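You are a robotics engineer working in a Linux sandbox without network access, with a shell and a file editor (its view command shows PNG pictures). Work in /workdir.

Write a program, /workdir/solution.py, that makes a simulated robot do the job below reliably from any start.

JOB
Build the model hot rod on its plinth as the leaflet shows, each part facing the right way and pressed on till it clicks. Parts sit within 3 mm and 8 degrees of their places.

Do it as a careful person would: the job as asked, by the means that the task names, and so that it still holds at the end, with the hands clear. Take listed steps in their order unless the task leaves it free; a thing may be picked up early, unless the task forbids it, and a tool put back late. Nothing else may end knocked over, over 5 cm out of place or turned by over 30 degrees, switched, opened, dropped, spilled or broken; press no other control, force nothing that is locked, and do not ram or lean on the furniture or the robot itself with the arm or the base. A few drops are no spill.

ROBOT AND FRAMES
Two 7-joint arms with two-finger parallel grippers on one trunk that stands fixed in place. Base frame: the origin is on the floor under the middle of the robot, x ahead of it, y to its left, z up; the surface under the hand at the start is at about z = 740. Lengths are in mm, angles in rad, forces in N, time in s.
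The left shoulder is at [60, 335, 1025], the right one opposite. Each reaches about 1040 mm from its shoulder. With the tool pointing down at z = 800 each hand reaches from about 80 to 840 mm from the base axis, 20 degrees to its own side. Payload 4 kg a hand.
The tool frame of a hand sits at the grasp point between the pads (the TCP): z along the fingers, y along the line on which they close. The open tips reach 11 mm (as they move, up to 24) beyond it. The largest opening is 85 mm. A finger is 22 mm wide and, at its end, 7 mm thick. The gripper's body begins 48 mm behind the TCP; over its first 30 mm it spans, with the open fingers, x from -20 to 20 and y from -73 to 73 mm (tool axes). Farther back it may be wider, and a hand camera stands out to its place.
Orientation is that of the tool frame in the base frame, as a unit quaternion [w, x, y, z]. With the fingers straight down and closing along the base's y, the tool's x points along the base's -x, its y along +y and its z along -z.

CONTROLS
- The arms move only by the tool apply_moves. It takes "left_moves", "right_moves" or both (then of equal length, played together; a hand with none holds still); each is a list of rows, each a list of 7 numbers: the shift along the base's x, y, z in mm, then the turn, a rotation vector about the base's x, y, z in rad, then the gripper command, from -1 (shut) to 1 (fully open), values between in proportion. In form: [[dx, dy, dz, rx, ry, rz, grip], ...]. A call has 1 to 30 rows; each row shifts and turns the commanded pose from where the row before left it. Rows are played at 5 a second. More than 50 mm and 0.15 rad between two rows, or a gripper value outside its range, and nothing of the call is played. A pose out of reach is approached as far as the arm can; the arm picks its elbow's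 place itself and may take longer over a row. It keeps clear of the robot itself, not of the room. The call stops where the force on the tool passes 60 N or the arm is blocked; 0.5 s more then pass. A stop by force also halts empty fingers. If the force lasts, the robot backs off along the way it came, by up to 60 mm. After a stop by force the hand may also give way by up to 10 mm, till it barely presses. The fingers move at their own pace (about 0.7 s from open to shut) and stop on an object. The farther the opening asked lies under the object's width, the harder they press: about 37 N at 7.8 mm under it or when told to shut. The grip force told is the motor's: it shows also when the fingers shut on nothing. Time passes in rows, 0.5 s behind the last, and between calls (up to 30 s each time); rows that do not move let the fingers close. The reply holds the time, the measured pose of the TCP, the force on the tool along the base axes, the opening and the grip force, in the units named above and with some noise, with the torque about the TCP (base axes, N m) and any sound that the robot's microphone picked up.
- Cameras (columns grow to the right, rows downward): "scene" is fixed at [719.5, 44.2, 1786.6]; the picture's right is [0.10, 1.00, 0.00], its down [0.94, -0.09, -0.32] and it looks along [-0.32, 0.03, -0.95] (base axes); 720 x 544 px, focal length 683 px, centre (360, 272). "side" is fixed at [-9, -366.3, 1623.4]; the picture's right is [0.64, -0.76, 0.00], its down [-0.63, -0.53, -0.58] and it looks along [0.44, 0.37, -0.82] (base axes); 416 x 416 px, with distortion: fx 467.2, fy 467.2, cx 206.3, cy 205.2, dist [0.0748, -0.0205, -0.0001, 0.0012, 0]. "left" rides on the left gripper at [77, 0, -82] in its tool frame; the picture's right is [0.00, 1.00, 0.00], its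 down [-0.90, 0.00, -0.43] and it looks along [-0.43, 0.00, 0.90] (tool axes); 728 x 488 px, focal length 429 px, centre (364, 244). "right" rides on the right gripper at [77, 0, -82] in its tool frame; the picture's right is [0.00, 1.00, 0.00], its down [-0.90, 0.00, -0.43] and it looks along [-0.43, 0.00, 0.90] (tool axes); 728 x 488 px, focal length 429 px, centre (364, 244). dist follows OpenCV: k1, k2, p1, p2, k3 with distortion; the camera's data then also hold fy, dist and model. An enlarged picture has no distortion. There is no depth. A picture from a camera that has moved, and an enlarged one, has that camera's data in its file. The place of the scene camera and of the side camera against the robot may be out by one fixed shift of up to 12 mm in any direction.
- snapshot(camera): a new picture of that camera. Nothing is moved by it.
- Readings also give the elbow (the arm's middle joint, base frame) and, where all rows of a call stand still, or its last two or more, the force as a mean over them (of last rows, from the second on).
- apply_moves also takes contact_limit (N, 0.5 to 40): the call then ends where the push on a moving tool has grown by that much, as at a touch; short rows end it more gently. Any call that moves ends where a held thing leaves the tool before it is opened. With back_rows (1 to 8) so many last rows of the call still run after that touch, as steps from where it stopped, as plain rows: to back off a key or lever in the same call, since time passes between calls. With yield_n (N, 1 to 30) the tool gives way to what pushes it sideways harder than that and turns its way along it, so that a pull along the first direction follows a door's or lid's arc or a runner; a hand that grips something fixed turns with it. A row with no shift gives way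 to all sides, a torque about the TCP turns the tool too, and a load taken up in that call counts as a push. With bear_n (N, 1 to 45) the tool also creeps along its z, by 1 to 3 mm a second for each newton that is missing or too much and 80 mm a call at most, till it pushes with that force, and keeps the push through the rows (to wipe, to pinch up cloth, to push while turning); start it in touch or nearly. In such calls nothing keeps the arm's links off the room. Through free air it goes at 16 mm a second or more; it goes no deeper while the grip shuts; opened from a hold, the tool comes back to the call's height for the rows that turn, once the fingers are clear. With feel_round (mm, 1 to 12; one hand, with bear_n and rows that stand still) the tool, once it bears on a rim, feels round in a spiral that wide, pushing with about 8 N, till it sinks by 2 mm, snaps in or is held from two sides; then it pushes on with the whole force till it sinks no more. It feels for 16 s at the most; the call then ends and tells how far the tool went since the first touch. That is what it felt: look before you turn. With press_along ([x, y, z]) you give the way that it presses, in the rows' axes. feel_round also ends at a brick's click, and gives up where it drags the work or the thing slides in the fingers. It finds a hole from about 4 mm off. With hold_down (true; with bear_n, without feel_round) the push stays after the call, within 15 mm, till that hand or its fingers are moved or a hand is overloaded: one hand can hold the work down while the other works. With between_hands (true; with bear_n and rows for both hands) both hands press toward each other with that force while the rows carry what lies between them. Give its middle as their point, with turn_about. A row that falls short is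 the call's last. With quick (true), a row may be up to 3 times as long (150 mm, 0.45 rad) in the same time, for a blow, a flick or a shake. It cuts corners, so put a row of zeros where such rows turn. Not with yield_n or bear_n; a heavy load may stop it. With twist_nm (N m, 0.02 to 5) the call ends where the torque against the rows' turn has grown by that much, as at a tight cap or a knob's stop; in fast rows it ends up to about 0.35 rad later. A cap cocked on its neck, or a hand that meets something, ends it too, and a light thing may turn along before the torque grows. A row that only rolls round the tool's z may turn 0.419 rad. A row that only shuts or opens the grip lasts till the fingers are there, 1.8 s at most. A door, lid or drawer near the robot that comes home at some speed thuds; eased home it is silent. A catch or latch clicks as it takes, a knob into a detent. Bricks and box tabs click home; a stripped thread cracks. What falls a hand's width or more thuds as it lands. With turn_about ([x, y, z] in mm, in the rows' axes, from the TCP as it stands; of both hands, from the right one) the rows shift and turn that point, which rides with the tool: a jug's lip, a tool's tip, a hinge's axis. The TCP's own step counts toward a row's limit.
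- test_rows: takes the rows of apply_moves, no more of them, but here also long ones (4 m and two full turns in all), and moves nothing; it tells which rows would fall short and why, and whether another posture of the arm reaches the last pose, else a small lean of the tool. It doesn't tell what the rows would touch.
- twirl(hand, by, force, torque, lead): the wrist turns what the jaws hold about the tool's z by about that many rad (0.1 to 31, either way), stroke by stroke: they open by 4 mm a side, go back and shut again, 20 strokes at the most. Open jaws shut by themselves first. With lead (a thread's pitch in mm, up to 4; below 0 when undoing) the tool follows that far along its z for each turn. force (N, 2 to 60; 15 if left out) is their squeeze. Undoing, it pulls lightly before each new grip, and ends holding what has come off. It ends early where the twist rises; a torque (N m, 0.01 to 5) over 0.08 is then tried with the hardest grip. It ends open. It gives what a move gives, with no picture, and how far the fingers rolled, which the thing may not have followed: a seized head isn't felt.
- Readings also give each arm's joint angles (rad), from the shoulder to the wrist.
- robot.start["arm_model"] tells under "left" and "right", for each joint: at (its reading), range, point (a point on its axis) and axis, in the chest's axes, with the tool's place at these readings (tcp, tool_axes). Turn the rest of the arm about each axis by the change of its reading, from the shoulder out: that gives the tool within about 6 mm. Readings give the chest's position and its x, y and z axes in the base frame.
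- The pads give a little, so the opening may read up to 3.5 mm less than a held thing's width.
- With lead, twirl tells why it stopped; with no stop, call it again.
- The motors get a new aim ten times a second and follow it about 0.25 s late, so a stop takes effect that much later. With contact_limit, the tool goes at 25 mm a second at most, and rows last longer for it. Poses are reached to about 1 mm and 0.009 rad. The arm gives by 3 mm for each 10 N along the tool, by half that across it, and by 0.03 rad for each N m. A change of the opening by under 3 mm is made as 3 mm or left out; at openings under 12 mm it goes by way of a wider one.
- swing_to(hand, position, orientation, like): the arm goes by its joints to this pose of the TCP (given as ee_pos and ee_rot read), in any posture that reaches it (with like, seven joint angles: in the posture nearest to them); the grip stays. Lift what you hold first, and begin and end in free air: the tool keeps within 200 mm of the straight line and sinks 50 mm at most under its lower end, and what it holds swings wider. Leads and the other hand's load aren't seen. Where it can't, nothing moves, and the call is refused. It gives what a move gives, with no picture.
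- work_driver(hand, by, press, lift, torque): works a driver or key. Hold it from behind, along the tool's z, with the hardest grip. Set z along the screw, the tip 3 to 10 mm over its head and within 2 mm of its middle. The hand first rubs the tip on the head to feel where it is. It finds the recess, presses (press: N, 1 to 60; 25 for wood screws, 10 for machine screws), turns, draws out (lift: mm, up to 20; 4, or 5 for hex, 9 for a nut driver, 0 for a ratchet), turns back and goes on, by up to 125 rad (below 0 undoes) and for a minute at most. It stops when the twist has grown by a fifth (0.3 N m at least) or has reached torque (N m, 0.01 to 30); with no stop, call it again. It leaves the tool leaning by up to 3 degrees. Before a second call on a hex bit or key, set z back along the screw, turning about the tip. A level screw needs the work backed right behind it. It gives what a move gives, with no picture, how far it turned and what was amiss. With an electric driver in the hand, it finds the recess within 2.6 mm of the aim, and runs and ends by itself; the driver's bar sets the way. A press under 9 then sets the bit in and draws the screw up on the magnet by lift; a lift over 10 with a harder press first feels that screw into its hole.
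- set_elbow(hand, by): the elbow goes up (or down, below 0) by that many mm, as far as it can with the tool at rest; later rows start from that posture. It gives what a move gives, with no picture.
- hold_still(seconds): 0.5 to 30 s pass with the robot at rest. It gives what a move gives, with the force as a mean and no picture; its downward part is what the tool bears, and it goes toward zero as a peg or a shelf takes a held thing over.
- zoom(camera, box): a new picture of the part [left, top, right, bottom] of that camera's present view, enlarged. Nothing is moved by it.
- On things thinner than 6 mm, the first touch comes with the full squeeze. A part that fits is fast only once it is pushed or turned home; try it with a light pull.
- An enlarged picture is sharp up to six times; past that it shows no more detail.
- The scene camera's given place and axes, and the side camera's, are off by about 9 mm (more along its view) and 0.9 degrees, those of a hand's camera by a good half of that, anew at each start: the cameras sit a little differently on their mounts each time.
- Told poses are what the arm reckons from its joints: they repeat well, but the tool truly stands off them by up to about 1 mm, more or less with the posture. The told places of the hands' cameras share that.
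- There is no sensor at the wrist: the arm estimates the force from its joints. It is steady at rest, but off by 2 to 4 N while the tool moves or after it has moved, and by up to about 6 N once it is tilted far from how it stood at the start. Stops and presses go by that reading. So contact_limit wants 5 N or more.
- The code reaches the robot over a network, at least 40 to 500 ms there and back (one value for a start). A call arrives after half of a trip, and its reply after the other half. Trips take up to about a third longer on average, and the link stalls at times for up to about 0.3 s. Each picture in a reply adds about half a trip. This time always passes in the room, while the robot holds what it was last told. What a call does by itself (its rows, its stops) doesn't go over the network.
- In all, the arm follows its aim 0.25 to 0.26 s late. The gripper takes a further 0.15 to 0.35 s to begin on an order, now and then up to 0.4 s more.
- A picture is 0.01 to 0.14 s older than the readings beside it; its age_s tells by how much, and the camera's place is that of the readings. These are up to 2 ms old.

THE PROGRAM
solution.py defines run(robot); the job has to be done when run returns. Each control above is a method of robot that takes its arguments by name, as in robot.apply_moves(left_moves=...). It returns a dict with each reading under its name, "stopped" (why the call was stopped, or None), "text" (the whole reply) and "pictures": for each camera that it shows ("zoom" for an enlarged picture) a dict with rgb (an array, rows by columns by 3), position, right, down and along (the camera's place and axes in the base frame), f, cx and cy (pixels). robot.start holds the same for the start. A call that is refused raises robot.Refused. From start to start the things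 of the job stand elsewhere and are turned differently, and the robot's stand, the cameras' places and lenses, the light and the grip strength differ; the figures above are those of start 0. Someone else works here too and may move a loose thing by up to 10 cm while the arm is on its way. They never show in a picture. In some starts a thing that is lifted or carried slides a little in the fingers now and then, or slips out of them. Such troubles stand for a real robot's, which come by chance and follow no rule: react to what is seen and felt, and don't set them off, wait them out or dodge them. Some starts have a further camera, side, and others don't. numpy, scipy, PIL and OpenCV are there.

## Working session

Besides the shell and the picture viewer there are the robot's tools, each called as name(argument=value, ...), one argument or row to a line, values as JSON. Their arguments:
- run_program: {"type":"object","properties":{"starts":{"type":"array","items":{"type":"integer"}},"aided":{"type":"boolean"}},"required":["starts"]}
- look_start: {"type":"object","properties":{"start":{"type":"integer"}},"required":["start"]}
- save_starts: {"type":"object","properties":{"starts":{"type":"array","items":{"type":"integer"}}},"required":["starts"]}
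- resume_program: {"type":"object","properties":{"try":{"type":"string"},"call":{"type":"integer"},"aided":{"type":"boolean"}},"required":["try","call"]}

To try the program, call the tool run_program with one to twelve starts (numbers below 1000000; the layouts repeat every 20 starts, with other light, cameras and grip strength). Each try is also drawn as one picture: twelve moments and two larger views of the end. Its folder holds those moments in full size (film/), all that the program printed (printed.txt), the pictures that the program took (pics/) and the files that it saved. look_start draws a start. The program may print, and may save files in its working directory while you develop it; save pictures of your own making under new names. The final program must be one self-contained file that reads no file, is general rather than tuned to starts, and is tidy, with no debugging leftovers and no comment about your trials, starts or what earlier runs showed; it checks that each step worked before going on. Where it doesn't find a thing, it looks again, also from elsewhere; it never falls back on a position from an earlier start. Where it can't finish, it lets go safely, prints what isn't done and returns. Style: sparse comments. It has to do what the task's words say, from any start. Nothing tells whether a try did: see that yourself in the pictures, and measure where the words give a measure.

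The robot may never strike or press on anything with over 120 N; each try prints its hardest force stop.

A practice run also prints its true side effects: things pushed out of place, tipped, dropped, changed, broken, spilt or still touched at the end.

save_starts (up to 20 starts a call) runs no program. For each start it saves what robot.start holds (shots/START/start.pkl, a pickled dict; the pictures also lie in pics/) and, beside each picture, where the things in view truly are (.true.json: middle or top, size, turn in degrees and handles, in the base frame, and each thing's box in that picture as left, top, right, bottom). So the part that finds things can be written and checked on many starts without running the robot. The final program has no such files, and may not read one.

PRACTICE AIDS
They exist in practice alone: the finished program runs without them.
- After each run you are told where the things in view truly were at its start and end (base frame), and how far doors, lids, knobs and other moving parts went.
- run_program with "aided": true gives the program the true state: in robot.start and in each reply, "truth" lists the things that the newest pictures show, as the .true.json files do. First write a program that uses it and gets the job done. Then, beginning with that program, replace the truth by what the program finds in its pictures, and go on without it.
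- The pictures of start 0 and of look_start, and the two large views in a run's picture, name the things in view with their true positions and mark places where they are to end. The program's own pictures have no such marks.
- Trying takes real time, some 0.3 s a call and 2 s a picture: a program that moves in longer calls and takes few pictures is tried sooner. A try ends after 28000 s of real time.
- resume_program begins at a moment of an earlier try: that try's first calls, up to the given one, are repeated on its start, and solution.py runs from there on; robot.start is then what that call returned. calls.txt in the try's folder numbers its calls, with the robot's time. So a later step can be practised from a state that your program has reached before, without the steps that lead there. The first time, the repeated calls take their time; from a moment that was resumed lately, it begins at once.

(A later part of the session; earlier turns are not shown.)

View /workdir/pics/s.png

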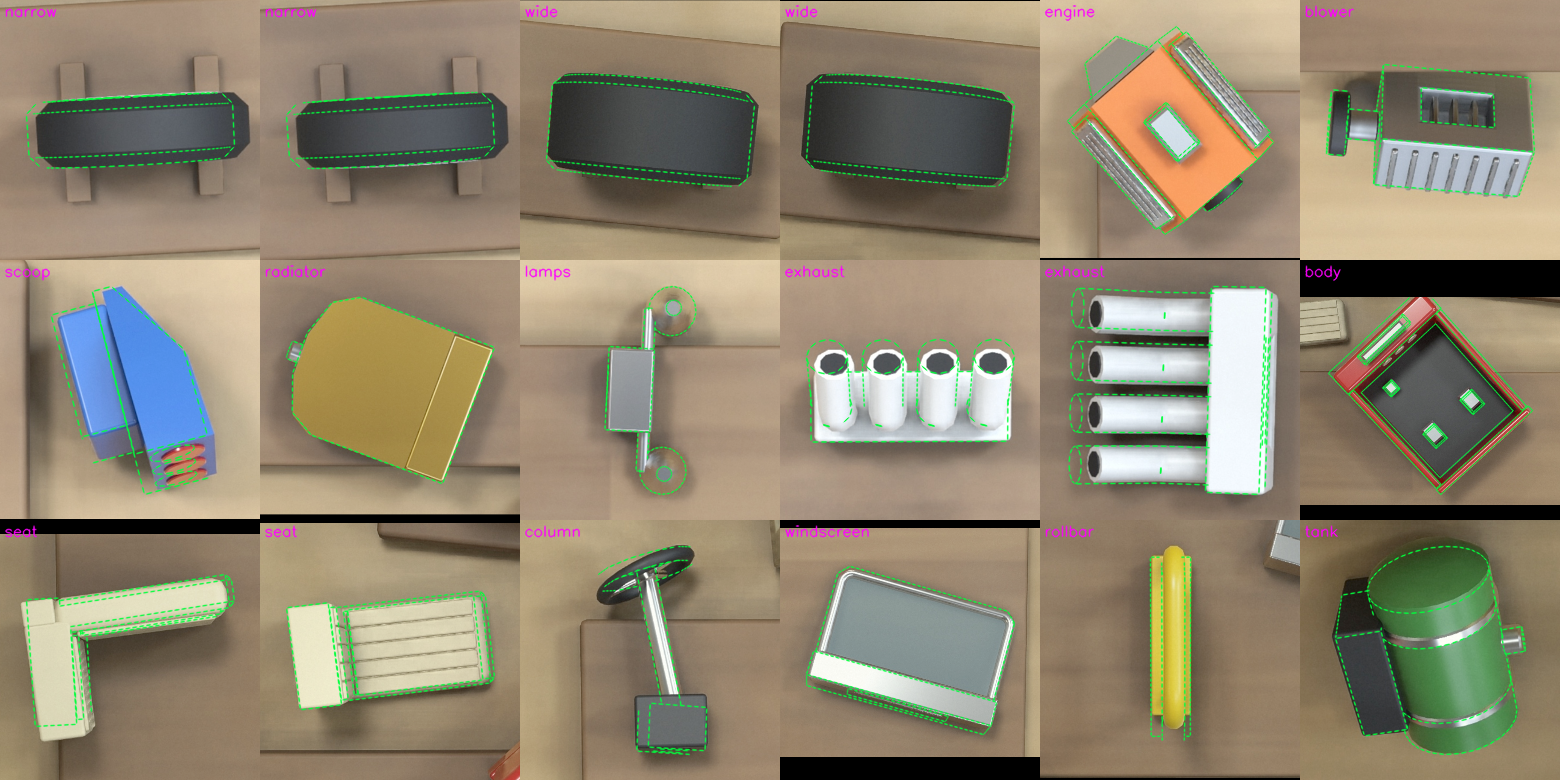

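```bash
cd /workdir; cat src/b_kit.py src/c_vision.py src/c_zcolour.py
```

```text
# ---------------------------------------------------------------- the kit
# The car's nose points along -x. A part's origin is the middle of its socket's mouth.

TABLE, BOARD, DECK = 740.0, 8.0, 49.0
FRONT_AXLE, REAR_AXLE = (-88, 36, 37.9), (76, 33, 42.9)


def chassis_shape():
    pieces = [('wood', box(134.5, 61.6, (0, 15.6))), ('frame', box((-110.5, 108.5), 17.1, (45, DECK)))]
    pieces += [('steel', peg(x, 0, DECK, a, b)) for x, a, b in (
        (-104, 2.5, 6), (-87, 2.5, 8), (-48, 10, 5), (26, 14, 8), (73, 2.5, 10), (97, 4, 6))]
    pieces += [('black', rod((x, 0, 15.6), (x, 0, 45), 5.9)) for x in (-50, 40)]
    for (x, y, z), radius, end, paint in ((FRONT_AXLE, 2.6, 44.7, 'steel'), (REAR_AXLE, 4.1, 51.5, 'frame')):
        pieces.append((paint, rod((x, 2.7 - y, z), (x, y - 2.7, z), radius)))
        for out in (Y, -Y):
            pieces += [('steel', lathe((x, 0, z), out, [(y - 2.7, 6.4), (y, 6.4)])),
                       ('steel', lathe((x, 0, z), out, [(y, 2.25), (end - 0.9, 2.25), (end, 1.35)]))]
    for s in (1, -1):
        pieces += [('frame', box((-111.6, 109.6), (s * 17.1, s * 22.65), (41.1, 48.35))),
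                   ('frame', box((-65.8, -30.2), (s * 22.65, s * 36.9), (43.9, DECK))),
                   ('steel', peg(-48, s * 31, DECK, 9, 2.45))]
    return Shape(pieces, step=2.5)


def stand_shape():
    lean = turn(0.535 * Y)
    cells = [box((0, 0), (y - 100, y), (z, z + 88))[[0, 1, 3, 2]] @ lean.T
             for y in (200, 100, 0, -100) for z in (14, 102, 190)]
    return Shape([('white', box((0, 3), 210, (3, 309)) @ lean.T)], cells, step=8)


CHASSIS, STAND = chassis_shape(), stand_shape()
MAT = Shape([('wood', box(99.6, 119.6, (0, BOARD)))], step=5)
RACK = Shape([('wood', box(25.6, 81.6, (0, BOARD)))], step=5)


# ---------------------------------------------------------------- pictures

def sample(image, uv):
    """The image at pixel positions of shape (rows, columns, 2); zero outside it."""
    return cv2.remap(image, np.ascontiguousarray(uv, np.float32), None, cv2.INTER_LINEAR)


def saturate(contrast):
    return contrast / (contrast + 0.035)


def contrast_along(field, normal):
    nx, ny = normal[:, :1], normal[:, 1:]
    return np.sqrt(np.maximum(field[..., 0] * (nx * nx - ny * ny) + field[..., 1] * 2 * nx * ny, 0))


class View:
    """A picture, the pose of its camera, and the solids that stand in the way in it."""

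    def __init__(self, picture, correction=np.eye(4)):
        U, _, Vt = np.linalg.svd(np.array([picture[k] for k in ('right', 'down', 'along')], float).T)
        self.told = pose(picture['position'], U @ Vt)
        self.T = self.told @ correction
        self.rgb, self.f = np.ascontiguousarray(picture['rgb']), picture['f']
        self.middle = np.array([picture['cx'], picture['cy']]) - 0.5
        self.size = np.array(self.rgb.shape[1::-1])
        self.blockers = []
        self.levels = {}

    @property
    def eye(self):
        return self.T[:3, 3]

    @cached_property
    def softened(self):
        return cv2.GaussianBlur(self.rgb, (0, 0), self.f / 430)

    def project(self, points):
        q = (points - self.eye) @ self.T[:3, :3]
        depth = np.maximum(q[..., 2], 1.0)
        return q[..., :2] * (self.f / depth)[..., None] + self.middle, depth

    def rays(self, uv):
        xy = (np.asarray(uv, float) - self.middle) / self.f
        return unit(np.concatenate([xy, np.ones_like(xy[..., :1])], -1) @ self.T[:3, :3].T)

    def on_level(self, uv, z):
        rays = self.rays(uv)
        return self.eye + rays * ((z - self.eye[2]) / np.minimum(rays[..., 2:], -1e-3))

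    def shows(self, points, border=3):
        uv, _ = self.project(points)
        seen = ((uv > border) & (uv < self.size - 1 - border)).all(1)
        for solid, T in self.blockers:
            k, back = np.flatnonzero(seen), inverse(T)
            if len(k):
                seen[k] = ~solid.hides(apply(back, points[k]), apply(back, self.eye))
        return seen

    def behind(self, blockers):
        """The same view with more solids in the way."""
        view = copy(self)
        view.blockers = self.blockers + list(blockers)
        view.__dict__.pop('free', None)
        return view

    @cached_property
    def free(self):
        """255 where no blocker is in the way."""
        free = np.full(self.rgb.shape[:2], 255, np.uint8)
        for solid, T in self.blockers:
            for piece in solid.pieces:
                uv, depth = self.project(apply(T, piece))
                if depth.min() > 15:
                    cv2.fillConvexPoly(free, cv2.convexHull(uv.astype(np.int32)), 0)
        return cv2.erode(free, np.ones((15, 15)))

    def edge_field(self, level):
        """Squared relative contrast at double its direction's angle, at 1 / 2**level of the size."""
        if level not in self.levels:
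            image = self.rgb.astype(np.float32)
            for _ in range(level):
                image = cv2.pyrDown(image)
            image = cv2.GaussianBlur(image, (0, 0), 0.5 if level else 0.8)
            gx, gy = (cv2.Scharr(image, -1, *d, scale=1 / 32) for d in ((1, 0), (0, 1)))
            light = cv2.GaussianBlur(image.mean(2), (0, 0), 2.0) + 0.15 * image.mean() + 4
            field = np.dstack([(gx * gx - gy * gy).sum(2), 2 * (gx * gy).sum(2)])
            self.levels[level] = field / (light * light)[..., None]
        return self.levels[level]

    def edge_lines(self, points, tangents):
        """Pixel, image normal, and the world direction (in px per mm) that moves the edge along it."""
        uv, depth = self.project(points)
        along = unit(self.project(points + 0.1 * tangents)[0] - uv)
        normal = np.stack([-along[..., 1], along[..., 0]], -1)
        lean = -(normal * (uv - self.middle)).sum(-1) / self.f
        way = np.concatenate([normal, lean[..., None]], -1) @ self.T[:3, :3].T
        return uv, normal, way * (self.f / depth)[..., None]


def stitched(tiles):
    """Two rows of two pictures as one, with their exposures evened out."""
    def ratio(a, b):
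        return np.median((a.mean((1, 2)) + 1) / (b.mean((1, 2)) + 1))

    (a, b), (c, d) = tiles
    b = b * ratio(a[:, -2:], b[:, :2])
    c = c * ratio(a[-2:].swapaxes(0, 1), c[:2].swapaxes(0, 1))
    d = d * np.sqrt(ratio(c[:, -2:], d[:, :2]) * ratio(b[-2:].swapaxes(0, 1), d[:2].swapaxes(0, 1)))
    return np.vstack([np.hstack([a, b]), np.hstack([c, d])]).clip(0, 255).astype(np.uint8)


def visible_edges(view, shape, T):
    k = shape.seen_edges(apply(inverse(T), view.eye))
    return k[view.shows(apply(T, shape.edge_points[k]))]


def slide_onto(view, shape, T, reach):
    """The shift of the shape across the line of sight, within reach, that suits the picture best."""
    k = visible_edges(view, shape, T)
    if len(k) < 10:
        return np.zeros(3)
    uv, normal, way = view.edge_lines(apply(T, shape.edge_points[k]), shape.tangents[k] @ T[:3, :3].T)
    scale = np.linalg.norm(way, axis=1).mean()
    level = int(np.clip(np.log2(reach * scale / 10), 0, 3))
    steps = np.arange(-np.ceil(reach * scale / 2 ** level), np.ceil(reach * scale / 2 ** level) + 1)
    shifts = np.stack(np.meshgrid(steps, steps), -1).reshape(-1, 2)
    field = sample(view.edge_field(level), uv[:, None] / 2 ** level + shifts)
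    scores = shape.lengths[k] @ saturate(contrast_along(field, normal))
    return view.T[:3, :2] @ shifts[scores.argmax()] * 2 ** level / scale


class Matches:
    """The strongest image edges that lie within reach (mm) of each visible edge point of a shape."""

    def __init__(self, views, shape, T, reach, every=1):
        self.pivot = apply(T, shape.centre)
        found = [self.search(view, shape, T, reach, every) for view in views]
        self.index, self.ways, self.offsets, self.strengths, self.pixels = map(np.concatenate, zip(*found))
        self.lengths = shape.lengths[self.index] * every
        arms = apply(T, shape.edge_points[self.index]) - self.pivot
        self.jacobian = np.hstack([self.ways, np.cross(arms, self.ways)]).astype(np.float32)

    @staticmethod
    def search(view, shape, T, reach, every):
        k = visible_edges(view, shape, T)[::every]
        if not len(k):
            return k, np.zeros((0, 3)), np.zeros((0, 3)), np.zeros((0, 3)), np.zeros(0)
        uv, normal, way = view.edge_lines(apply(T, shape.edge_points[k]), shape.tangents[k] @ T[:3, :3].T)
        scale = np.linalg.norm(way, axis=1, keepdims=True)
        span = max(1.5 * reach * scale.mean(), 3)
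        level = int(np.clip(np.log2(span / 7), 0, 3))
        steps = np.arange(-np.ceil(span / 2 ** level) - 1, np.ceil(span / 2 ** level) + 2)
        field = sample(view.edge_field(level), uv[:, None] / 2 ** level + steps[:, None] * normal[:, None])
        contrast = contrast_along(field, normal)
        before, here, after = contrast[:, :-2], contrast[:, 1:-1], contrast[:, 2:]
        at = steps[1:-1] + np.clip(0.5 * (after - before) / np.maximum(2 * here - before - after, 1e-6), -1, 1)
        strength = np.where((here >= before) & (here > after), saturate(here), 0)
        best = np.arange(len(k))[:, None], np.argsort(-strength, axis=1)[:, :3]
        return k, way / scale, np.float32(at[best] * 2 ** level / scale), strength[best], 2 ** level / scale[:, 0]

    def nearest(self, steps, width):
        """For each step of the pose and each point: the offset of the edge it suits best, and how well."""
        width = np.float32(np.hypot(width, 0.55 * self.pixels))[:, None]
        misses = self.offsets - (np.float32(steps) @ self.jacobian.T)[..., None]
        suits = self.strengths * np.exp(-0.5 * np.minimum((misses / width) ** 2, 60))
        return self.offsets[np.arange(len(self.index)), suits.argmax(-1)], suits.max(-1)

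    def support(self):
        """How well each edge point is borne out by the picture, from 0 to 1."""
        return self.nearest(np.zeros(6), 0.3)[1]

    def information(self):
        return (self.jacobian.T * (self.lengths * self.support())) @ self.jacobian


def fit(views, shape, T, reaches=(3, 1.5, 0.8), stiffness=np.zeros((6, 6)), home=None, starts=24, every=1):
    """Moves the shape onto the pictures' edges, from several starts; stiffness (6x6) holds it to the pose home."""
    home = T if home is None else home
    scale = np.repeat([1, 0.6 * shape.radius], 3)
    draws = np.random.default_rng(0).normal(size=(starts, 6)) * (np.arange(starts) > 0)[:, None]
    for reach in reaches:
        m = Matches(views, shape, T, reach, every)
        away = np.r_[apply(home, shape.centre) - m.pivot, turn_vector(home[:3, :3] @ T[:3, :3].T)]
        spread = np.linalg.inv(np.diag((2.5 * scale / reach) ** 2) + stiffness / 10)
        steps = draws[:starts if reach > 1 else 1] @ np.linalg.cholesky(spread).T
        products = (m.jacobian[:, :, None] * m.jacobian[:, None]).reshape(-1, 36)
        damping = np.diag(0.5 * scale ** 2)
        for width in reach * np.array([0.35, 0.3, 0.25, 0.2, 0.2]):
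            offsets, suits = m.nearest(steps, width)
            w = np.float32(m.lengths * suits)
            H = (w @ products).reshape(-1, 6, 6) + stiffness + damping
            g = (w * offsets) @ m.jacobian + stiffness @ away + steps @ damping
            steps = np.linalg.solve(H, g[..., None])[..., 0]
        strain = np.einsum('ki,ij,kj->k', steps - away, stiffness, steps - away)
        T = nudged(T, steps[(m.nearest(steps, 0.2 * reach)[1] @ m.lengths - 0.5 * strain).argmax()], m.pivot)
    return T


def edge_support(views, shape, T):
    """Mean support of the shape's visible edges, and how many mm of them show."""
    m = Matches(views, shape, T, 0.8)
    return m.lengths @ m.support() / max(m.lengths.sum(), 1.0), m.lengths.sum()

COLOUR_WEIGHT = 0.0
def paint_evidence(colours, paint): return np.zeros(colours.shape[:2], np.float32)
View.colours = property(lambda self: self.rgb)
```

```bash
cd /workdir; cat src/d_gripper.py src/e_arm.py src/f_hand.py
```

```text
# ---------------------------------------------------------------- the gripper

DOWN = np.diag([-1.0, 1.0, -1.0])
CAMERA = pose((76.6, 0, -82.0), frame((-np.sin(0.4451), 0, np.cos(0.4451)), (-1, 0, 0)))


def tip_reach(opening):
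    """How far beyond the TCP the finger tips stand at this opening."""
    return np.sqrt(57.5 ** 2 - (opening / 2 - 5.7) ** 2) - 33.0


def link(a, b, half_width, radius):
    return np.vstack([rod((-half_width, *p), (half_width, *p), radius, 8) for p in (a, b)])


@lru_cache(None)
def gripper(opening):
    """The hand as a solid in its tool frame; the two pads come first."""
    y, tip = opening / 2, tip_reach(opening)
    swing = 0.8 * (1 - opening / 85)
    knuckle, joint = (y + 7.5, tip - 44.5), (y + 25.5, tip - 51)
    crank = (30.6 + 31.7 * np.cos(swing - 0.117), -83.5 + 31.7 * np.sin(swing - 0.117))
    finger = [box(11, (y, y + 7.5), (tip - 37.5, tip)),
              box(7.5, (y + 7, y + 13), (tip - 38, tip - 5)),
              link(knuckle, joint, 13.5, 6.5),
              link(knuckle, (13.2, -77.5), 17, 6.5),
              link(joint, crank, 16, 6.5),
              link(crank, (30.6, -83.5), 7, 8)]
    body = [np.vstack([box(15, 22, (-49, -48)), box(20, 43, (-102, -78))]),
            lathe((0, 0, 0), Z, [(-100, 39), (-180, 39), (-215, 47), (-300, 47)], 12),
            box((-57, -30), 19, (-123, -83)),
            np.vstack([box((64, 99), 18, (-118, -83)), box((35, 36), 6, (-130, -116))]),
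            box((30, 77), 47, (-172, -133))]
    return Solid([piece * [1, side, 1] for piece in finger for side in (1, -1)] + body)


@lru_cache(None)
def fingers(opening):
    """What the hand's own camera can see of it."""
    return Solid(gripper(opening).pieces[:13])


@lru_cache(None)
def gripper_points(opening):
    solid = gripper(opening)
    fine, coarse = solid.surface(3.0)[0], solid.surface(9.0)[0]
    return np.vstack([fine[fine[:, 2] > -60], coarse[coarse[:, 2] <= -60], solid.pieces[0], solid.pieces[1]])


def hand_spheres(opening):
    """Rows of x, y, z and radius that cover the hand."""
    y, tip = opening / 2, tip_reach(opening)
    sides = [(0, y + 6, tip - 9, 15), (0, y + 7, tip - 28, 16), (0, y + 16, tip - 48, 23),
             (0, 52, -74, 29), (55, 24, -152, 35)]
    return np.array([(x, s * y, z, r) for x, y, z, r in sides for s in (1, -1)] + [
        (0, 0, -72, 33), (0, 0, -120, 44), (0, 0, -170, 46), (-42, 0, -103, 30), (81, 0, -100, 29)])


# ---------------------------------------------------------------- the arms

def reading_pose(reading, hand):
    w, x, y, z = reading[hand + '_ee_rot']
    return pose(reading[hand + '_ee_pos'], Rotation.from_quat([x, y, z, w]).as_matrix())


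class Arm:
    """Kinematics of one arm, for many postures at once."""

    def __init__(self, start, hand):
        model = start['arm_model'][hand]
        chest = pose(start['chest position'], np.array(start['chest axes']).T)
        self.at, self.limits = np.array(model['at']), np.array(model['range'])[:, 1]
        self.lower = np.array(model['range'])[:, 0]
        self.points = apply(chest, model['point'])
        self.axes = unit(np.array(model['axis']) @ chest[:3, :3].T)
        self.tool = chest @ pose(model['tcp'], frame(*np.array(model['tool_axes'])[[2, 1]]))
        self.skews = np.cross(np.eye(3), self.axes[:, None])

    def forward(self, q):
        """Tool poses, and a point and the direction of each joint's axis."""
        angles = (np.atleast_2d(q) - self.at)[..., None, None]
        turns = np.eye(3) + np.sin(angles) * self.skews + (1 - np.cos(angles)) * (self.skews @ self.skews)
        n = len(angles)
        R, p = np.broadcast_to(np.eye(3), (n, 3, 3)), np.zeros((n, 3))
        points, axes = np.empty((n, 7, 3)), np.empty((n, 7, 3))
        for j in range(7):
            points[:, j], axes[:, j] = R @ self.points[j] + p, R @ self.axes[j]
            R = R @ turns[:, j]
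            p = points[:, j] - R @ self.points[j]
        T = np.tile(np.eye(4), (n, 1, 1))
        T[:, :3, :3], T[:, :3, 3] = R @ self.tool[:3, :3], R @ self.tool[:3, 3] + p
        return T, points, axes

    def margin(self, q):
        """How far the joint nearest to its end is from it."""
        return np.minimum(self.limits - q, q - self.lower).min(-1)

    def solve(self, goals, q, rounds=25, ease=0.0):
        """Postures near the seeds q that reach the goals, and whether they do."""
        q = np.array(q, float)
        for k in range(rounds + 1):
            T, points, axes = self.forward(q)
            twist = Rotation.from_matrix(goals[..., :3, :3] @ T[:, :3, :3].transpose(0, 2, 1)).as_rotvec()
            error = np.c_[(goals[..., :3, 3] - T[:, :3, 3]) / 300, twist]
            if k == rounds or (not ease and abs(error).max() < 1e-3):
                return q, np.linalg.norm(error, axis=1) < 6e-3
            Jt = np.concatenate([np.cross(axes, T[:, None, :3, 3] - points) / 300, axes], 2)
            J = Jt.transpose(0, 2, 1)
            back = Jt @ np.linalg.inv(J @ Jt + 2e-3 * np.eye(6))
            drift = ease * self.easing(q) if k < rounds - 4 else np.zeros_like(q)
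            step = drift + (back @ (error - (J @ drift[..., None])[..., 0])[..., None])[..., 0]
            q += step / np.maximum(1, abs(step).max(1, keepdims=True) / 0.5)
            q = np.clip(q, self.lower + 0.02, self.limits - 0.02)

    def easing(self, q):
        """The way out of the joints' ends and toward an upright elbow."""
        push = np.maximum(0.6 - (q - self.lower), 0) - np.maximum(0.6 - (self.limits - q), 0)
        push[:, 2] -= 0.15 * q[:, 2]
        return push


class Trouble(Exception):
    """A step did not go as planned."""


class NoWay(Trouble):
    """An arm cannot get to where it is wanted."""


class Hand:
    """One arm with its gripper and camera."""

    def __init__(self, cell, name):
        self.cell, self.name, self.arm = cell, name, Arm(cell.reading, name)
        self.side = 1 if name == 'left' else -1
        self.correction = np.eye(4)
        self.command = 85.0
        self.held, self.hold = None, None
        self.seeds = np.random.default_rng(1).uniform(self.arm.lower, self.arm.limits, (400, 7))
        self.seeds[:, 1] = abs(self.seeds[:, 1]) * 0.6
        self.seeds[:, 0] *= 0.4
        self.seeds[:, 2] *= 0.5

    @property
    def other(self):
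        return self.cell.hands[HANDS[self.side > 0]]

    @property
    def T(self):
        return reading_pose(self.cell.reading, self.name)

    @property
    def q(self):
        return np.array(self.cell.reading[self.name + '_joint angles'])

    @property
    def opening(self):
        return float(np.clip(self.cell.reading[self.name + '_grip_width'], 0, 85))

    @property
    def force(self):
        return np.array(self.cell.reading[self.name + '_ft_force'])

    def spheres(self, q, load=None):
        """Centres and radii of spheres round the arm, the hand and its load, for each posture."""
        T, joints, _ = self.arm.forward(q)
        local = hand_spheres(self.opening)
        if load is None and self.held:
            load = np.r_[apply(self.hold, self.held.shape.centre), self.held.shape.radius]
        if load is not None:
            local = np.vstack([local, load])
        links = [joints[:, a] + t * (joints[:, b] - joints[:, a])
                 for a, b, n in ((1, 3, 6), (3, 5, 6), (5, 6, 2)) for t in np.arange(1, n + 1) / n]
        centres = local[:, :3] @ T[:, :3, :3].transpose(0, 2, 1) + T[:, None, :3, 3]
        radii = np.r_[local[:, 3], [52] * 5, 66, [50] * 5, 58, 48, 44]
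        return np.concatenate([centres, np.stack(links, 1)], 1), radii

    def clearance(self, q, first=0, other_q=None):
        """Room between the spheres (from the given one on) and the things or the other arm."""
        centres, radii = self.spheres(q)
        centres, radii = centres[:, first:], radii[first:]
        room = self.cell.room(centres.reshape(-1, 3)).reshape(len(centres), -1) - radii
        theirs, their_radii = self.other.spheres(self.other.q if other_q is None else other_q)
        apart = np.linalg.norm(centres[:, :, None] - theirs[0], axis=3) - their_radii
        return np.minimum(room, apart.min(2) - radii).min(1)

    def strain(self, q):
        """What speaks against a posture: joints near their ends, a straight arm, a low elbow, a long way."""
        elbow = self.arm.forward(q)[1][:, 3]
        return (40 * np.maximum(0.45 - self.arm.margin(q), 0) ** 2 + 3 * np.maximum(0.7 - q[:, 3], 0)
                + np.maximum(1330 - elbow[:, 2], 0) / 120 + np.maximum(230 - self.side * elbow[:, 1], 0) / 80
                + 2 * np.maximum(0.25 - abs(q[:, 5]), 0) + 0.12 * abs(q - self.q).sum(1))

    def postures(self, goals, seeds=10, room=10, first=0):
        """For each tool pose the easiest clear posture and its strain (inf if there is none)."""
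        goals = np.reshape(goals, (-1, 4, 4))
        starts = np.vstack([self.q, self.seeds[:seeds - 1]])
        q, reached = self.arm.solve(np.repeat(goals, seeds, 0), np.tile(starts, (len(goals), 1)), 30, ease=0.35)
        cost = np.full(len(q), np.inf)
        k = np.flatnonzero(reached & (self.arm.margin(q) > 0.08))
        if len(k):
            cost[k] = np.where(self.clearance(q[k], first) > room, self.strain(q[k]), np.inf)
        best = np.arange(len(goals)) * seeds + cost.reshape(-1, seeds).argmin(1)
        return q[best], cost[best]

    def is_clear(self, a, b, room):
        """Whether the swing between two postures keeps its distance, less so near its ends."""
        q = np.linspace(a, b, int(abs(b - a).max() / 0.05) + 3)
        found = self.clearance(q)
        tool = self.spheres(q)[0][:, :2].mean(1)
        allowed = [found[k] - 3 + 0.15 * np.linalg.norm(tool - tool[k], axis=1) for k in (0, -1)]
        return bool((found >= np.minimum(room, np.minimum(*allowed))).all())

    def route(self, goal, room=25):
        """Postures that lead to the goal, the goal last."""
        start = self.q
        if self.is_clear(start, goal, room):
            return [goal]
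        ends = np.array([start, goal])
        tools = self.arm.forward(ends)[0]
        ways = [(-30, 0, 70), (-80, 0, 150), (-120, 100 * self.side, 220)]
        lifted = [self.arm.solve(np.array([shifted(T, way) for T in tools]), ends) for way in ways]
        routes = [[q[k] for k in picks] for q, ok in lifted for picks in ([0], [1], [0, 1]) if ok[picks].all()]
        rng = np.random.default_rng(0)
        for spread in np.linspace(0.3, 1.0, 40):
            via = (start + goal) / 2 + rng.normal(0, spread, 7) * [0.6, 0.5, 0.6, 0.5, 1, 1, 0.5]
            via = np.clip(via, self.arm.lower + 0.2, self.arm.limits - 0.2)
            routes += [[via]] + [[q[0], via, q[1]] for q, ok in lifted[1:2] if ok.all()]
        for vias in routes:
            stops = [start, *vias, goal]
            if (self.clearance(np.array(vias)) > room).all() and all(
                    self.is_clear(a, b, room) for a, b in zip(stops, stops[1:])):
                return stops[1:]
        raise NoWay(f'no clear way for the {self.name} arm')

    def swing(self, goal, splits=2):
        T = self.arm.forward(goal)[0][0]
        path = self.arm.forward(np.linspace(self.q, goal, 9))[0][:, :3, 3]
        if splits == 0 or np.linalg.norm(path - np.linspace(path[0], path[-1], 9), axis=1).max() < 60:
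            x, y, z, w = Rotation.from_matrix(T[:3, :3]).as_quat()
            try:
                return self.cell.call('swing_to', hand=self.name, position=T[:3, 3].tolist(),
                                      orientation=[w, x, y, z], like=goal.tolist())
            except self.cell.robot.Refused as refusal:
                if splits == 0:
                    raise NoWay(f'swing refused: {refusal}')
        self.swing((self.q + goal) / 2, splits - 1)
        return self.swing(goal, splits - 1)

    def travel(self, goal):
        """Goes to a posture through free air."""
        for stop in self.route(goal):
            reply = self.swing(stop)
            if reply['stopped']:
                raise Trouble(f'the {self.name} arm was stopped: {reply["stopped"]}')

    def rows(self, shift, twist=np.zeros(3), step=30.0, count=1):
        n = int(max(count, np.ceil(np.linalg.norm(shift) / step), np.ceil(np.linalg.norm(twist) / 0.12)))
        return [(np.r_[shift, twist] / n).tolist() + [self.command / 42.5 - 1]] * n

    def play(self, rows, **options):
        while True:
            reply = self.cell.call('apply_moves', **{self.name + '_moves': rows[:30]}, **options)
            rows = rows[30:]
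            if reply['stopped'] or not rows:
                return reply

    def move(self, T, step=30.0, **options):
        """Goes to a tool pose in a straight line."""
        now = self.T
        twist = turn_vector(T[:3, :3] @ now[:3, :3].T)
        return self.play(self.rows(T[:3, 3] - now[:3, 3], twist, step), **options)

    def shift(self, by, step=30.0, **options):
        return self.play(self.rows(np.asarray(by, float), step=step), **options)

    def set_opening(self, opening):
        self.command = float(np.clip(opening, 0, 85))
        return self.play(self.rows(np.zeros(3), count=3))

    def zoom(self, point, radius, tiles):
        """The view round a point, put together from tiles x tiles enlarged pictures."""
        wide = self.cell.robot.start['pictures'][self.name]
        size = np.array(wide['rgb'].shape[1::-1])
        q = apply(inverse(self.T @ CAMERA @ self.correction), point)
        eighths = np.clip(np.ceil(16 * wide['f'] * radius / q[2] / size[1] / tiles), 1, 8 // tiles)
        tile = (size * eighths / 8).astype(int)
        middle = wide['f'] * q[:2] / q[2] + [wide['cx'], wide['cy']]
        corner = np.clip(middle - tile * tiles / 2, 0, size - tile * tiles).astype(int)
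        boxes = [[np.r_[corner + tile * (i, j), corner + tile * (i + 1, j + 1)].tolist() for i in range(tiles)]
                 for j in range(tiles)]
        grid = [[self.cell.robot.zoom(camera=self.name, box=b)['pictures']['zoom'] for b in row] for row in boxes]
        return grid[0][0] if tiles == 1 else dict(grid[0][0], rgb=stitched([[p['rgb'] for p in row] for row in grid]))

    def look(self, point=None, radius=None, tiles=1, settle=True):
        """A picture from this hand: the whole view, or enlarged round a point."""
        if settle:
            self.cell.call('hold_still', seconds=0.5)
        if point is None:
            picture = self.cell.robot.snapshot(camera=self.name)['pictures'][self.name]
        else:
            picture = self.zoom(point, radius, tiles)
        view = View(picture, self.correction)
        view.hand, view.tool = self, self.T
        view.blockers = [(fingers(round(self.opening)), self.T)]
        return view

    def go_any(self, goals):
        """Travels to the easiest of these tool poses, if there is one."""
        q, cost = self.postures(np.array(goals), seeds=5, room=25)
        for k in np.argsort(cost)[:3]:
            if cost[k] < 9:
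                try:
                    self.travel(q[k])
                    return True
                except NoWay:
                    continue
        return False

    def go_view(self, point, direction, distance, rolls=(0, 0.4, -0.4, np.pi), high=0.1):
        """Takes the camera to where it sees the point along the direction, high in its picture."""
        eye, axes = point - distance * unit(direction), frame(direction, X)
        return self.go_any([pose(eye, axes @ turn(roll * Z) @ turn(-high * X)) @ inverse(CAMERA) for roll in rolls])

    def park(self):
        place = np.array([300, 450 * self.side, 1030])
        if np.linalg.norm(self.T[:3, 3] - place) > 20:
            self.go_any([pose(place, turn(a * Z) @ DOWN) for a in np.arange(8) * np.pi / 4])
```

```bash
cd /workdir; cat src/g_layout.py src/g_search.py src/h_cell.py src/i_survey.py
```

```text
# ---------------------------------------------------------------- finding the big things

def table_grid(middle, half, cell):
    spans = [m + np.arange(-h, h + cell, cell) for m, h in zip(middle, half)]
    return np.stack(np.meshgrid(*spans, indexing='ij'), -1)


def on_grid(view, image, grid, z):
    return sample(image, view.project(np.dstack([grid, np.full(grid.shape[:2], z)]))[0])


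def level_edges(views, grid, z):
    """Edge directions (at the double angle) on which the pictures agree at this height."""
    total, count = 0, 0
    for view in views:
        image = on_grid(view, view.softened, grid, z).astype(np.float32)
        valid = cv2.erode(on_grid(view, view.free, grid, z), np.ones((5, 5))) > 0
        gx, gy = (cv2.Scharr(image, -1, *d, scale=1 / 32) for d in ((0, 1), (1, 0)))
        field = np.dstack([(gx * gx - gy * gy).sum(2), 2 * (gx * gy).sum(2)])
        size = np.linalg.norm(field, axis=2) + 1e-6
        weight = saturate(0.4 * np.sqrt(size) / (image.mean(2) + 15)) * valid / size
        total, count = total + field * weight[..., None], count + valid
    return cv2.GaussianBlur(np.float32(total / (count[..., None] + 0.3)), (0, 0), 1.3)


def sweep(views, shape, middle, half, degrees, count, cell=3.0):
    """The likeliest upright poses of a big shape within a patch of the table, by its level edges."""
    k = shape.seen_edges(np.array([-900.0, 0, 3000]))
    k = k[abs(shape.tangents[k, 2]) < 0.1]
    heights = (shape.edge_points[k, 2] / 8).round() * 8
    reach = int(np.linalg.norm(shape.corners[:, :2], axis=1).max() / cell) + 2
    grid = table_grid(middle, np.add(half, reach * cell), cell)
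    scores = 0
    for height in np.unique(heights):
        level = k[heights == height]
        if shape.lengths[level].sum() < 0.06 * shape.lengths[k].sum():
            continue
        field, found = level_edges(views, grid, TABLE + shape.edge_points[level, 2].mean()), []
        for yaw in np.radians(degrees):
            R = turn(yaw * Z)
            cells = (shape.edge_points[level] @ R.T / cell).round().astype(int) + reach
            angle = 2 * np.arctan2(*(shape.tangents[level] @ R.T).T[1::-1])
            kernel = np.zeros((2 * reach + 1, 2 * reach + 1, 2), np.float32)
            weights = -np.c_[np.cos(angle), np.sin(angle)] * shape.lengths[level, None]
            np.add.at(kernel, (cells[:, 0], cells[:, 1]), weights)
            found.append(cv2.matchTemplate(field, kernel, cv2.TM_CCORR))
        scores = scores + np.array(found)
    poses = []
    for _ in range(count):
        a, i, j = np.unravel_index(scores.argmax(), scores.shape)
        poses.append(pose((*grid[i + reach, j + reach], TABLE), turn(np.radians(degrees[a]) * Z)))
        scores[max(a - 3, 0):a + 4, max(i - 8, 0):i + 9, max(j - 8, 0):j + 9] = -np.inf
    return poses


def springs(shifts, turns, R=np.eye(3)):
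    """The stiffness for a fit in which a pose is trusted to so many mm and rad, in the axes R."""
    axes = np.kron(np.eye(2), R)
    return axes @ np.diag(10 / np.r_[shifts * np.ones(3), turns * np.ones(3)] ** 2) @ axes.T


ON_TABLE = springs((50, 50, 0.6), (0.002, 0.002, 1))


def best_of(found):
    return max(found, key=lambda pair: pair[0])


def best_fit(views, shape, guesses):
    """The support and the pose of the guess that fits the pictures best."""
    fitted = [fit(views, shape, T, (8, 3, 1.5), ON_TABLE, starts=8) for T in guesses]
    return best_of((firm(*edge_support(views, shape, T)), T) for T in fitted)


def firm(support, length):
    return support * length / (length + 200)


def rough_fit(view, shape, T):
    """Where a shape is according to a camera that may still be out by a centimetre."""
    T = shifted(T, slide_onto(view, shape, T, 14))
    return fit([view], shape, T, (6, 3, 1.5), springs(6, (0.012, 0.012, 0.05)), starts=12, every=2)


def share_shown(view, shape, T):
    return view.shows(apply(T, shape.edge_points[::10])).mean()


def rough_support(views, shape, T):
    found = [edge_support([view], shape, rough_fit(view, shape, T))
             for view in views if share_shown(view, shape, T) > 0.3]
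    return sum(s * length for s, length in found) / (sum(length for _, length in found) + 200)


def carried(arm):
    """The step of a point at the end of this arm, for a step at its root."""
    return np.block([[np.eye(3), np.cross(arm, np.eye(3))], [np.zeros((3, 3)), np.eye(3)]])


def calibrate(views, T):
    """Finds how each hand's camera sits on its mount, and the plinth's pose, from views of the chassis."""
    hands = list({view.hand.name: view.hand for view in views}.values())
    for rough in (True, False, False):
        pivot, rows = apply(T, CHASSIS.centre), []
        for view in views:
            view.T = view.told @ view.hand.correction
            own = rough_fit(view, CHASSIS, T) if rough else fit([view], CHASSIS, T, (2, 0.8), springs(3, 0.008))
            seen = np.r_[apply(own, CHASSIS.centre) - pivot, turn_vector(own[:3, :3] @ T[:3, :3].T)]
            J = np.hstack([np.eye(6)] + [-carried(pivot - view.eye) @ np.kron(np.eye(2), view.T[:3, :3])
                                         * (hand is view.hand) for hand in hands])
            slip = carried(pivot - view.tool[:3, 3]) * np.repeat([0.5, 0.0012], 3)
            noise = np.linalg.inv(Matches([view], CHASSIS, own, 0.8).information() / 30 + springs(60, 0.2))
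            rows.append((J, np.linalg.inv(noise + slip @ slip.T + np.diag([0, 0, 0, 1e-5, 1e-5, 0])), seen))
        prior = np.r_[0, 0, 10, 1e7, 1e7, 0, np.tile(np.repeat([0.05, 1e4], 3), len(hands))]
        away = np.r_[0, 0, TABLE - T[2, 3], np.cross(T[:3, 2], Z), -np.ravel(
            [np.r_[hand.correction[:3, 3], turn_vector(hand.correction[:3, :3])] for hand in hands])]
        trust = np.ones(len(rows))
        for _ in range(6):
            H = np.diag(prior) + sum(t * J.T @ W @ J for t, (J, W, _) in zip(trust, rows))
            step = np.linalg.solve(H, prior * away + sum(t * J.T @ W @ seen for t, (J, W, seen) in zip(trust, rows)))
            trust = [1 / (1 + (seen - J @ step) @ W @ (seen - J @ step) / 12) for J, W, seen in rows]
        T = nudged(T, step[:6], pivot)
        for hand, own in zip(hands, step[6:].reshape(-1, 6)):
            hand.correction = hand.correction @ pose(own[:3], turn(own[3:]))
    return T, [seen - J @ step for J, W, seen in rows]


# ---------------------------------------------------------------- finding the parts

SIGHTS = sphere_points(240)
BEARINGS = np.arange(8) * np.pi / 8


def upright_on(ups, count):
    """All turns, count for each, that bring these directions of a part upward."""
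    spins = np.array([turn(a * Z) for a in np.arange(count) * 2 * np.pi / count])
    return (spins[None] @ np.array([frame(up, across(up)).T for up in ups])[:, None]).reshape(-1, 3, 3)


def resting_faces(shape):
    """The part's upward direction in each stable way of lying, and the angle at which it would topple."""
    inner = np.random.default_rng(0).uniform(shape.low, shape.high, (20000, 3))
    weight = inner[shape.distance(inner) < 0].mean(0)
    hull, found = ConvexHull(shape.corners), []
    sides = np.diff(shape.corners[hull.simplices], axis=1)
    for plane in hull.equations[np.argsort(-np.linalg.norm(np.cross(sides[:, 0], sides[:, 1]), axis=1))]:
        if all(plane[:3] @ up > -0.985 for up, _ in found):
            local = (shape.corners - weight) @ frame(plane[:3], across(plane[:3]))
            height = local[:, 2].max()
            margin = -ConvexHull(local[local[:, 2] > height - 0.15, :2], qhull_options='QJ').equations[:, 2].max()
            if margin > 0.3:
                found.append((-plane[:3], np.arctan2(margin, height)))
    return found


class Templates:
    """What a shape shows from each of many directions, as a fixed number of edge and surface points."""
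    EDGES, SPOTS = 64, 24

    def __init__(self, shape):
        self.shape = shape
        edges, spots, self.weights = [], [], []
        for sight in SIGHTS:
            eye = shape.centre + 400 * sight
            k = shape.seen_edges(eye)
            lengths = np.cumsum(shape.lengths[k] * np.linalg.norm(np.cross(shape.tangents[k], sight), axis=1))
            edges.append(k[np.searchsorted(lengths, (np.arange(self.EDGES) + 0.5) / self.EDGES * lengths[-1])])
            k, areas = shape.seen_spots(eye)
            areas = np.cumsum(areas)
            spots.append(k[np.searchsorted(areas, (np.arange(self.SPOTS) + 0.5) / self.SPOTS * areas[-1])])
            self.weights.append(np.r_[[lengths[-1] / self.EDGES] * self.EDGES,
                                      [COLOUR_WEIGHT * areas[-1] / self.SPOTS] * self.SPOTS])
        self.points = np.float32(np.hstack([shape.edge_points[edges], shape.spots[spots]]) - shape.centre)
        self.tangents, self.weights = np.float32(shape.tangents[edges]), np.float32(self.weights)
        self.paints, layers = np.unique(shape.spot_paints[spots], return_inverse=True)
        self.layers = layers.reshape(len(SIGHTS), -1) + len(BEARINGS)

    def evidence(self, view, uv, pixels, reach):
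        """Layers of the picture round uv, in cells: edges by their bearing, then the paints."""
        steps = (np.arange(4 * reach + 2) - 2 * reach - 0.5) * pixels / 2
        at = uv + np.stack(np.meshgrid(steps, steps), -1)
        level = int(np.clip(np.log2(pixels / 1.7), 0, 3))
        field = sample(view.edge_field(level), at / 2 ** level)
        size = np.linalg.norm(field, axis=2, keepdims=True) + 1e-9
        agree = np.maximum(-field @ np.float32([np.cos(2 * BEARINGS), np.sin(2 * BEARINGS)]) / size, 0)
        edges = cv2.dilate(saturate(np.sqrt(size)) * agree ** 2, np.ones((3, 3)))
        edges -= 0.2 + 0.4 * cv2.blur(edges.mean(2), (7, 7))[..., None]
        colours = sample(view.colours, at)
        layers = np.dstack([edges] + [paint_evidence(colours, paint) for paint in self.paints])
        layers *= sample(view.free, at)[..., None] / 255
        return layers.reshape(2 * reach + 1, 2, 2 * reach + 1, 2, -1).mean((1, 3)).transpose(2, 0, 1)

    def scores(self, view, place, turns, heights, moves, cell):
        """The evidence in one view for each turn of the shape, at each move from the place."""
        uv, depth = view.project(place)
        pixels = cell * view.f / depth
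        to_cells = (view.project(place + np.eye(3))[0] - uv) / pixels
        sight = (unit(view.eye - place) @ turns @ SIGHTS.T).argmax(1)
        carry = np.float32(turns.transpose(0, 2, 1) @ to_cells)
        cells = np.rint(self.points[sight] @ carry + np.float32(heights[:, None, None] * to_cells[2])).astype(int)
        along = self.tangents[sight] @ carry
        bearing = np.rint(np.arctan2(along[..., 1], along[..., 0]) / BEARINGS[1]).astype(int) % len(BEARINGS)
        shifts, which = np.unique(np.rint(moves @ to_cells).astype(int), axis=0, return_inverse=True)
        reach = abs(cells).max() + abs(shifts).max()
        width = 2 * reach + 1
        index = (np.hstack([bearing, self.layers[sight]]) * width + cells[..., 1] + reach) * width + cells[..., 0] + reach
        used = np.zeros((len(BEARINGS) + len(self.paints)) * width ** 2, bool)
        used[index] = True
        table = np.float32(self.evidence(view, uv, pixels, reach)).ravel()[np.flatnonzero(used)[:, None] + shifts @ [1, width]]
        rows = np.arange(len(turns) + 1) * index.shape[1]
        matrix = csr_matrix((self.weights[sight].ravel(), (np.cumsum(used) - 1)[index].ravel(), rows),
                            (len(turns), len(table)))
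        return (matrix @ table)[:, which.ravel()]

    def search(self, views, xy, turns, floors, count):
        """The likeliest distinct poses near a spot of the table, each with its score."""
        shape = self.shape
        cell = shape.radius / 11
        corners = shape.corners[ConvexHull(shape.corners).vertices] - shape.centre
        heights = -(turns[:, 2] @ corners.T).min(1) - 10
        place = np.r_[xy, TABLE + 10]
        moves = np.array([(i * cell, j * cell, floor - TABLE) for i in range(-8, 9) for j in range(-8, 9)
                          for floor in floors if i * i + j * j <= 68])
        total = np.zeros((len(turns), len(moves)), np.float32)
        for view in views:
            total += self.scores(view, place, turns, heights, moves, cell) / len(views)
            keep = np.argsort(-total.max(1))[:max(len(turns) // 4, 400)]
            total, turns, heights = total[keep], turns[keep], heights[keep]
        found = []
        for scores, R, height in zip(total, turns, heights):
            if all(np.trace(T[:3, :3].T @ R) < 1 + 2 * np.cos(0.4) for _, T in found):
                found.append((scores.max(), pose(place + moves[scores.argmax()] + height * Z - R @ shape.centre, R)))
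                if len(found) == count:
                    break
        return found


# ---------------------------------------------------------------- the work cell

CLUTTER = TABLE + 75
CAR_ZONE = Solid([box(135, 62, (0, 122))])
STAND_ZONE = Solid([np.vstack([box((-4, 400), 215, (0, 10)), box((155, 400), 215, (260, 272))])])
ANY_STAND = Solid([box((530, 1100), (-450, 550), (TABLE, TABLE + 275))])


class Cell:
    """The robot, and what is known of the things on the table."""

    def __init__(self, robot):
        self.robot, self.reading = robot, robot.start
        self.hands = {name: Hand(self, name) for name in HANDS}
        self.plinth = self.stand = None
        self.boards, self.parts = [], []

    def call(self, control, **arguments):
        self.reading = getattr(self.robot, control)(**arguments)
        return self.reading

    def room(self, points):
        """Distance from the space that the things on the table may take up."""
        zones = [(ANY_STAND, np.eye(4)) if self.stand is None else (STAND_ZONE, self.stand)]
        if any(part.mounted for part in self.parts):
            zones.append((CAR_ZONE, self.plinth))
        return np.min([points[:, 2] - CLUTTER] + [zone.distance(apply(inverse(T), points)) for zone, T in zones], 0)


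# ---------------------------------------------------------------- getting to know the table

def slanted(tilt, bearing):
    """The direction that leans from straight down by tilt toward the bearing."""
    return np.array([np.sin(tilt) * np.cos(bearing), np.sin(tilt) * np.sin(bearing), -np.cos(tilt)])


def overview(cell, by):
    views = []
    for hand in cell.hands.values():
        for x, y, direction in ((540, 60, (0.5, -0.2 * hand.side, -1)), (450, 310, (0.35, 0, -1))):
            if hand.go_view(np.array([x, 40 + y * hand.side, TABLE]) + by, direction, 480):
                views.append(hand.look())
    return views


def find_roughly(cell):
    """Looks for the plinth and the leaflet's stand behind it, from further places if need be."""
    views = [hand.look(settle=False) for hand in cell.hands.values()]
    for by in ((0, 0, 0), (-90, 0, 0), (60, 0, 30)):
        views += overview(cell, by)
        guesses = sweep(views, CHASSIS, (480, 40), (240, 330), np.arange(0, 360, 4), 4)
        support, plinth = best_of((rough_support(views, CHASSIS, T), T) for T in guesses)
        guesses = sweep(views, STAND, plinth[:2, 3] + (190, 0), (130, 200), np.arange(-24, 25, 3), 4)
        stand_support, stand = best_of((rough_support(views, STAND, T), T) for T in guesses)
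        print('rough', round(support, 2), round(stand_support, 2))
        if support > 0.42 and stand_support > 0.3:
            break
    if support < 0.38:
        raise Trouble('the plinth is not to be seen')
    cell.plinth, cell.stand = plinth, stand
    return views


def calibrate_cameras(cell, views):
    close, middle = [], apply(cell.plinth, (0, 0, 45))
    for hand in list(cell.hands.values())[::-1]:
        hand.other.park()
        for yaw, tilt, height in ((0, 0.15, 190), (1.4, 0, 105), (0, -0.2, 110), (-1.4, 0, 180)):
            axes = [turn(-tilt * Y) @ turn((yaw + a) * Z) @ DOWN for a in (0, 0.3, -0.3)]
            if hand.go_any([pose(middle - R @ (77 - 0.38 * (height + 82), 0, height), R) for R in axes]):
                close.append(hand.look(middle, 110, tiles=2))
    cell.plinth = calibrate(close + [v for v in views if share_shown(v, CHASSIS, cell.plinth) > 0.7], cell.plinth)[0]
    for view in views:
        view.T = view.told @ view.hand.correction
    cell.stand = best_fit(views, STAND, [cell.stand])[1]


def find_board(cell, views, shape, middle, half, degrees):
    known = [(STAND, cell.stand), (CHASSIS, cell.plinth)] + cell.boards
    views = [view.behind(known) for view in views]
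    support, T = best_fit(views, shape, sweep(views, shape, middle, half, degrees, 3))
    print('board', round(support, 2), T[:2, 3].round())
    return T if support > 0.25 else None


def look_over(hand, point, radius, distance):
    """Enlarged views of a patch of the table from several sides."""
    hand.other.park()
    views = []
    for tilt, bearing in ((0.5, 1.3), (0.5, 0), (0.5, -1.3), (0.1, np.pi)):
        if hand.go_view(point, slanted(tilt, bearing * hand.side), distance):
            views.append(hand.look(point, radius, tiles=2 if radius > 100 else 1))
    return views
```

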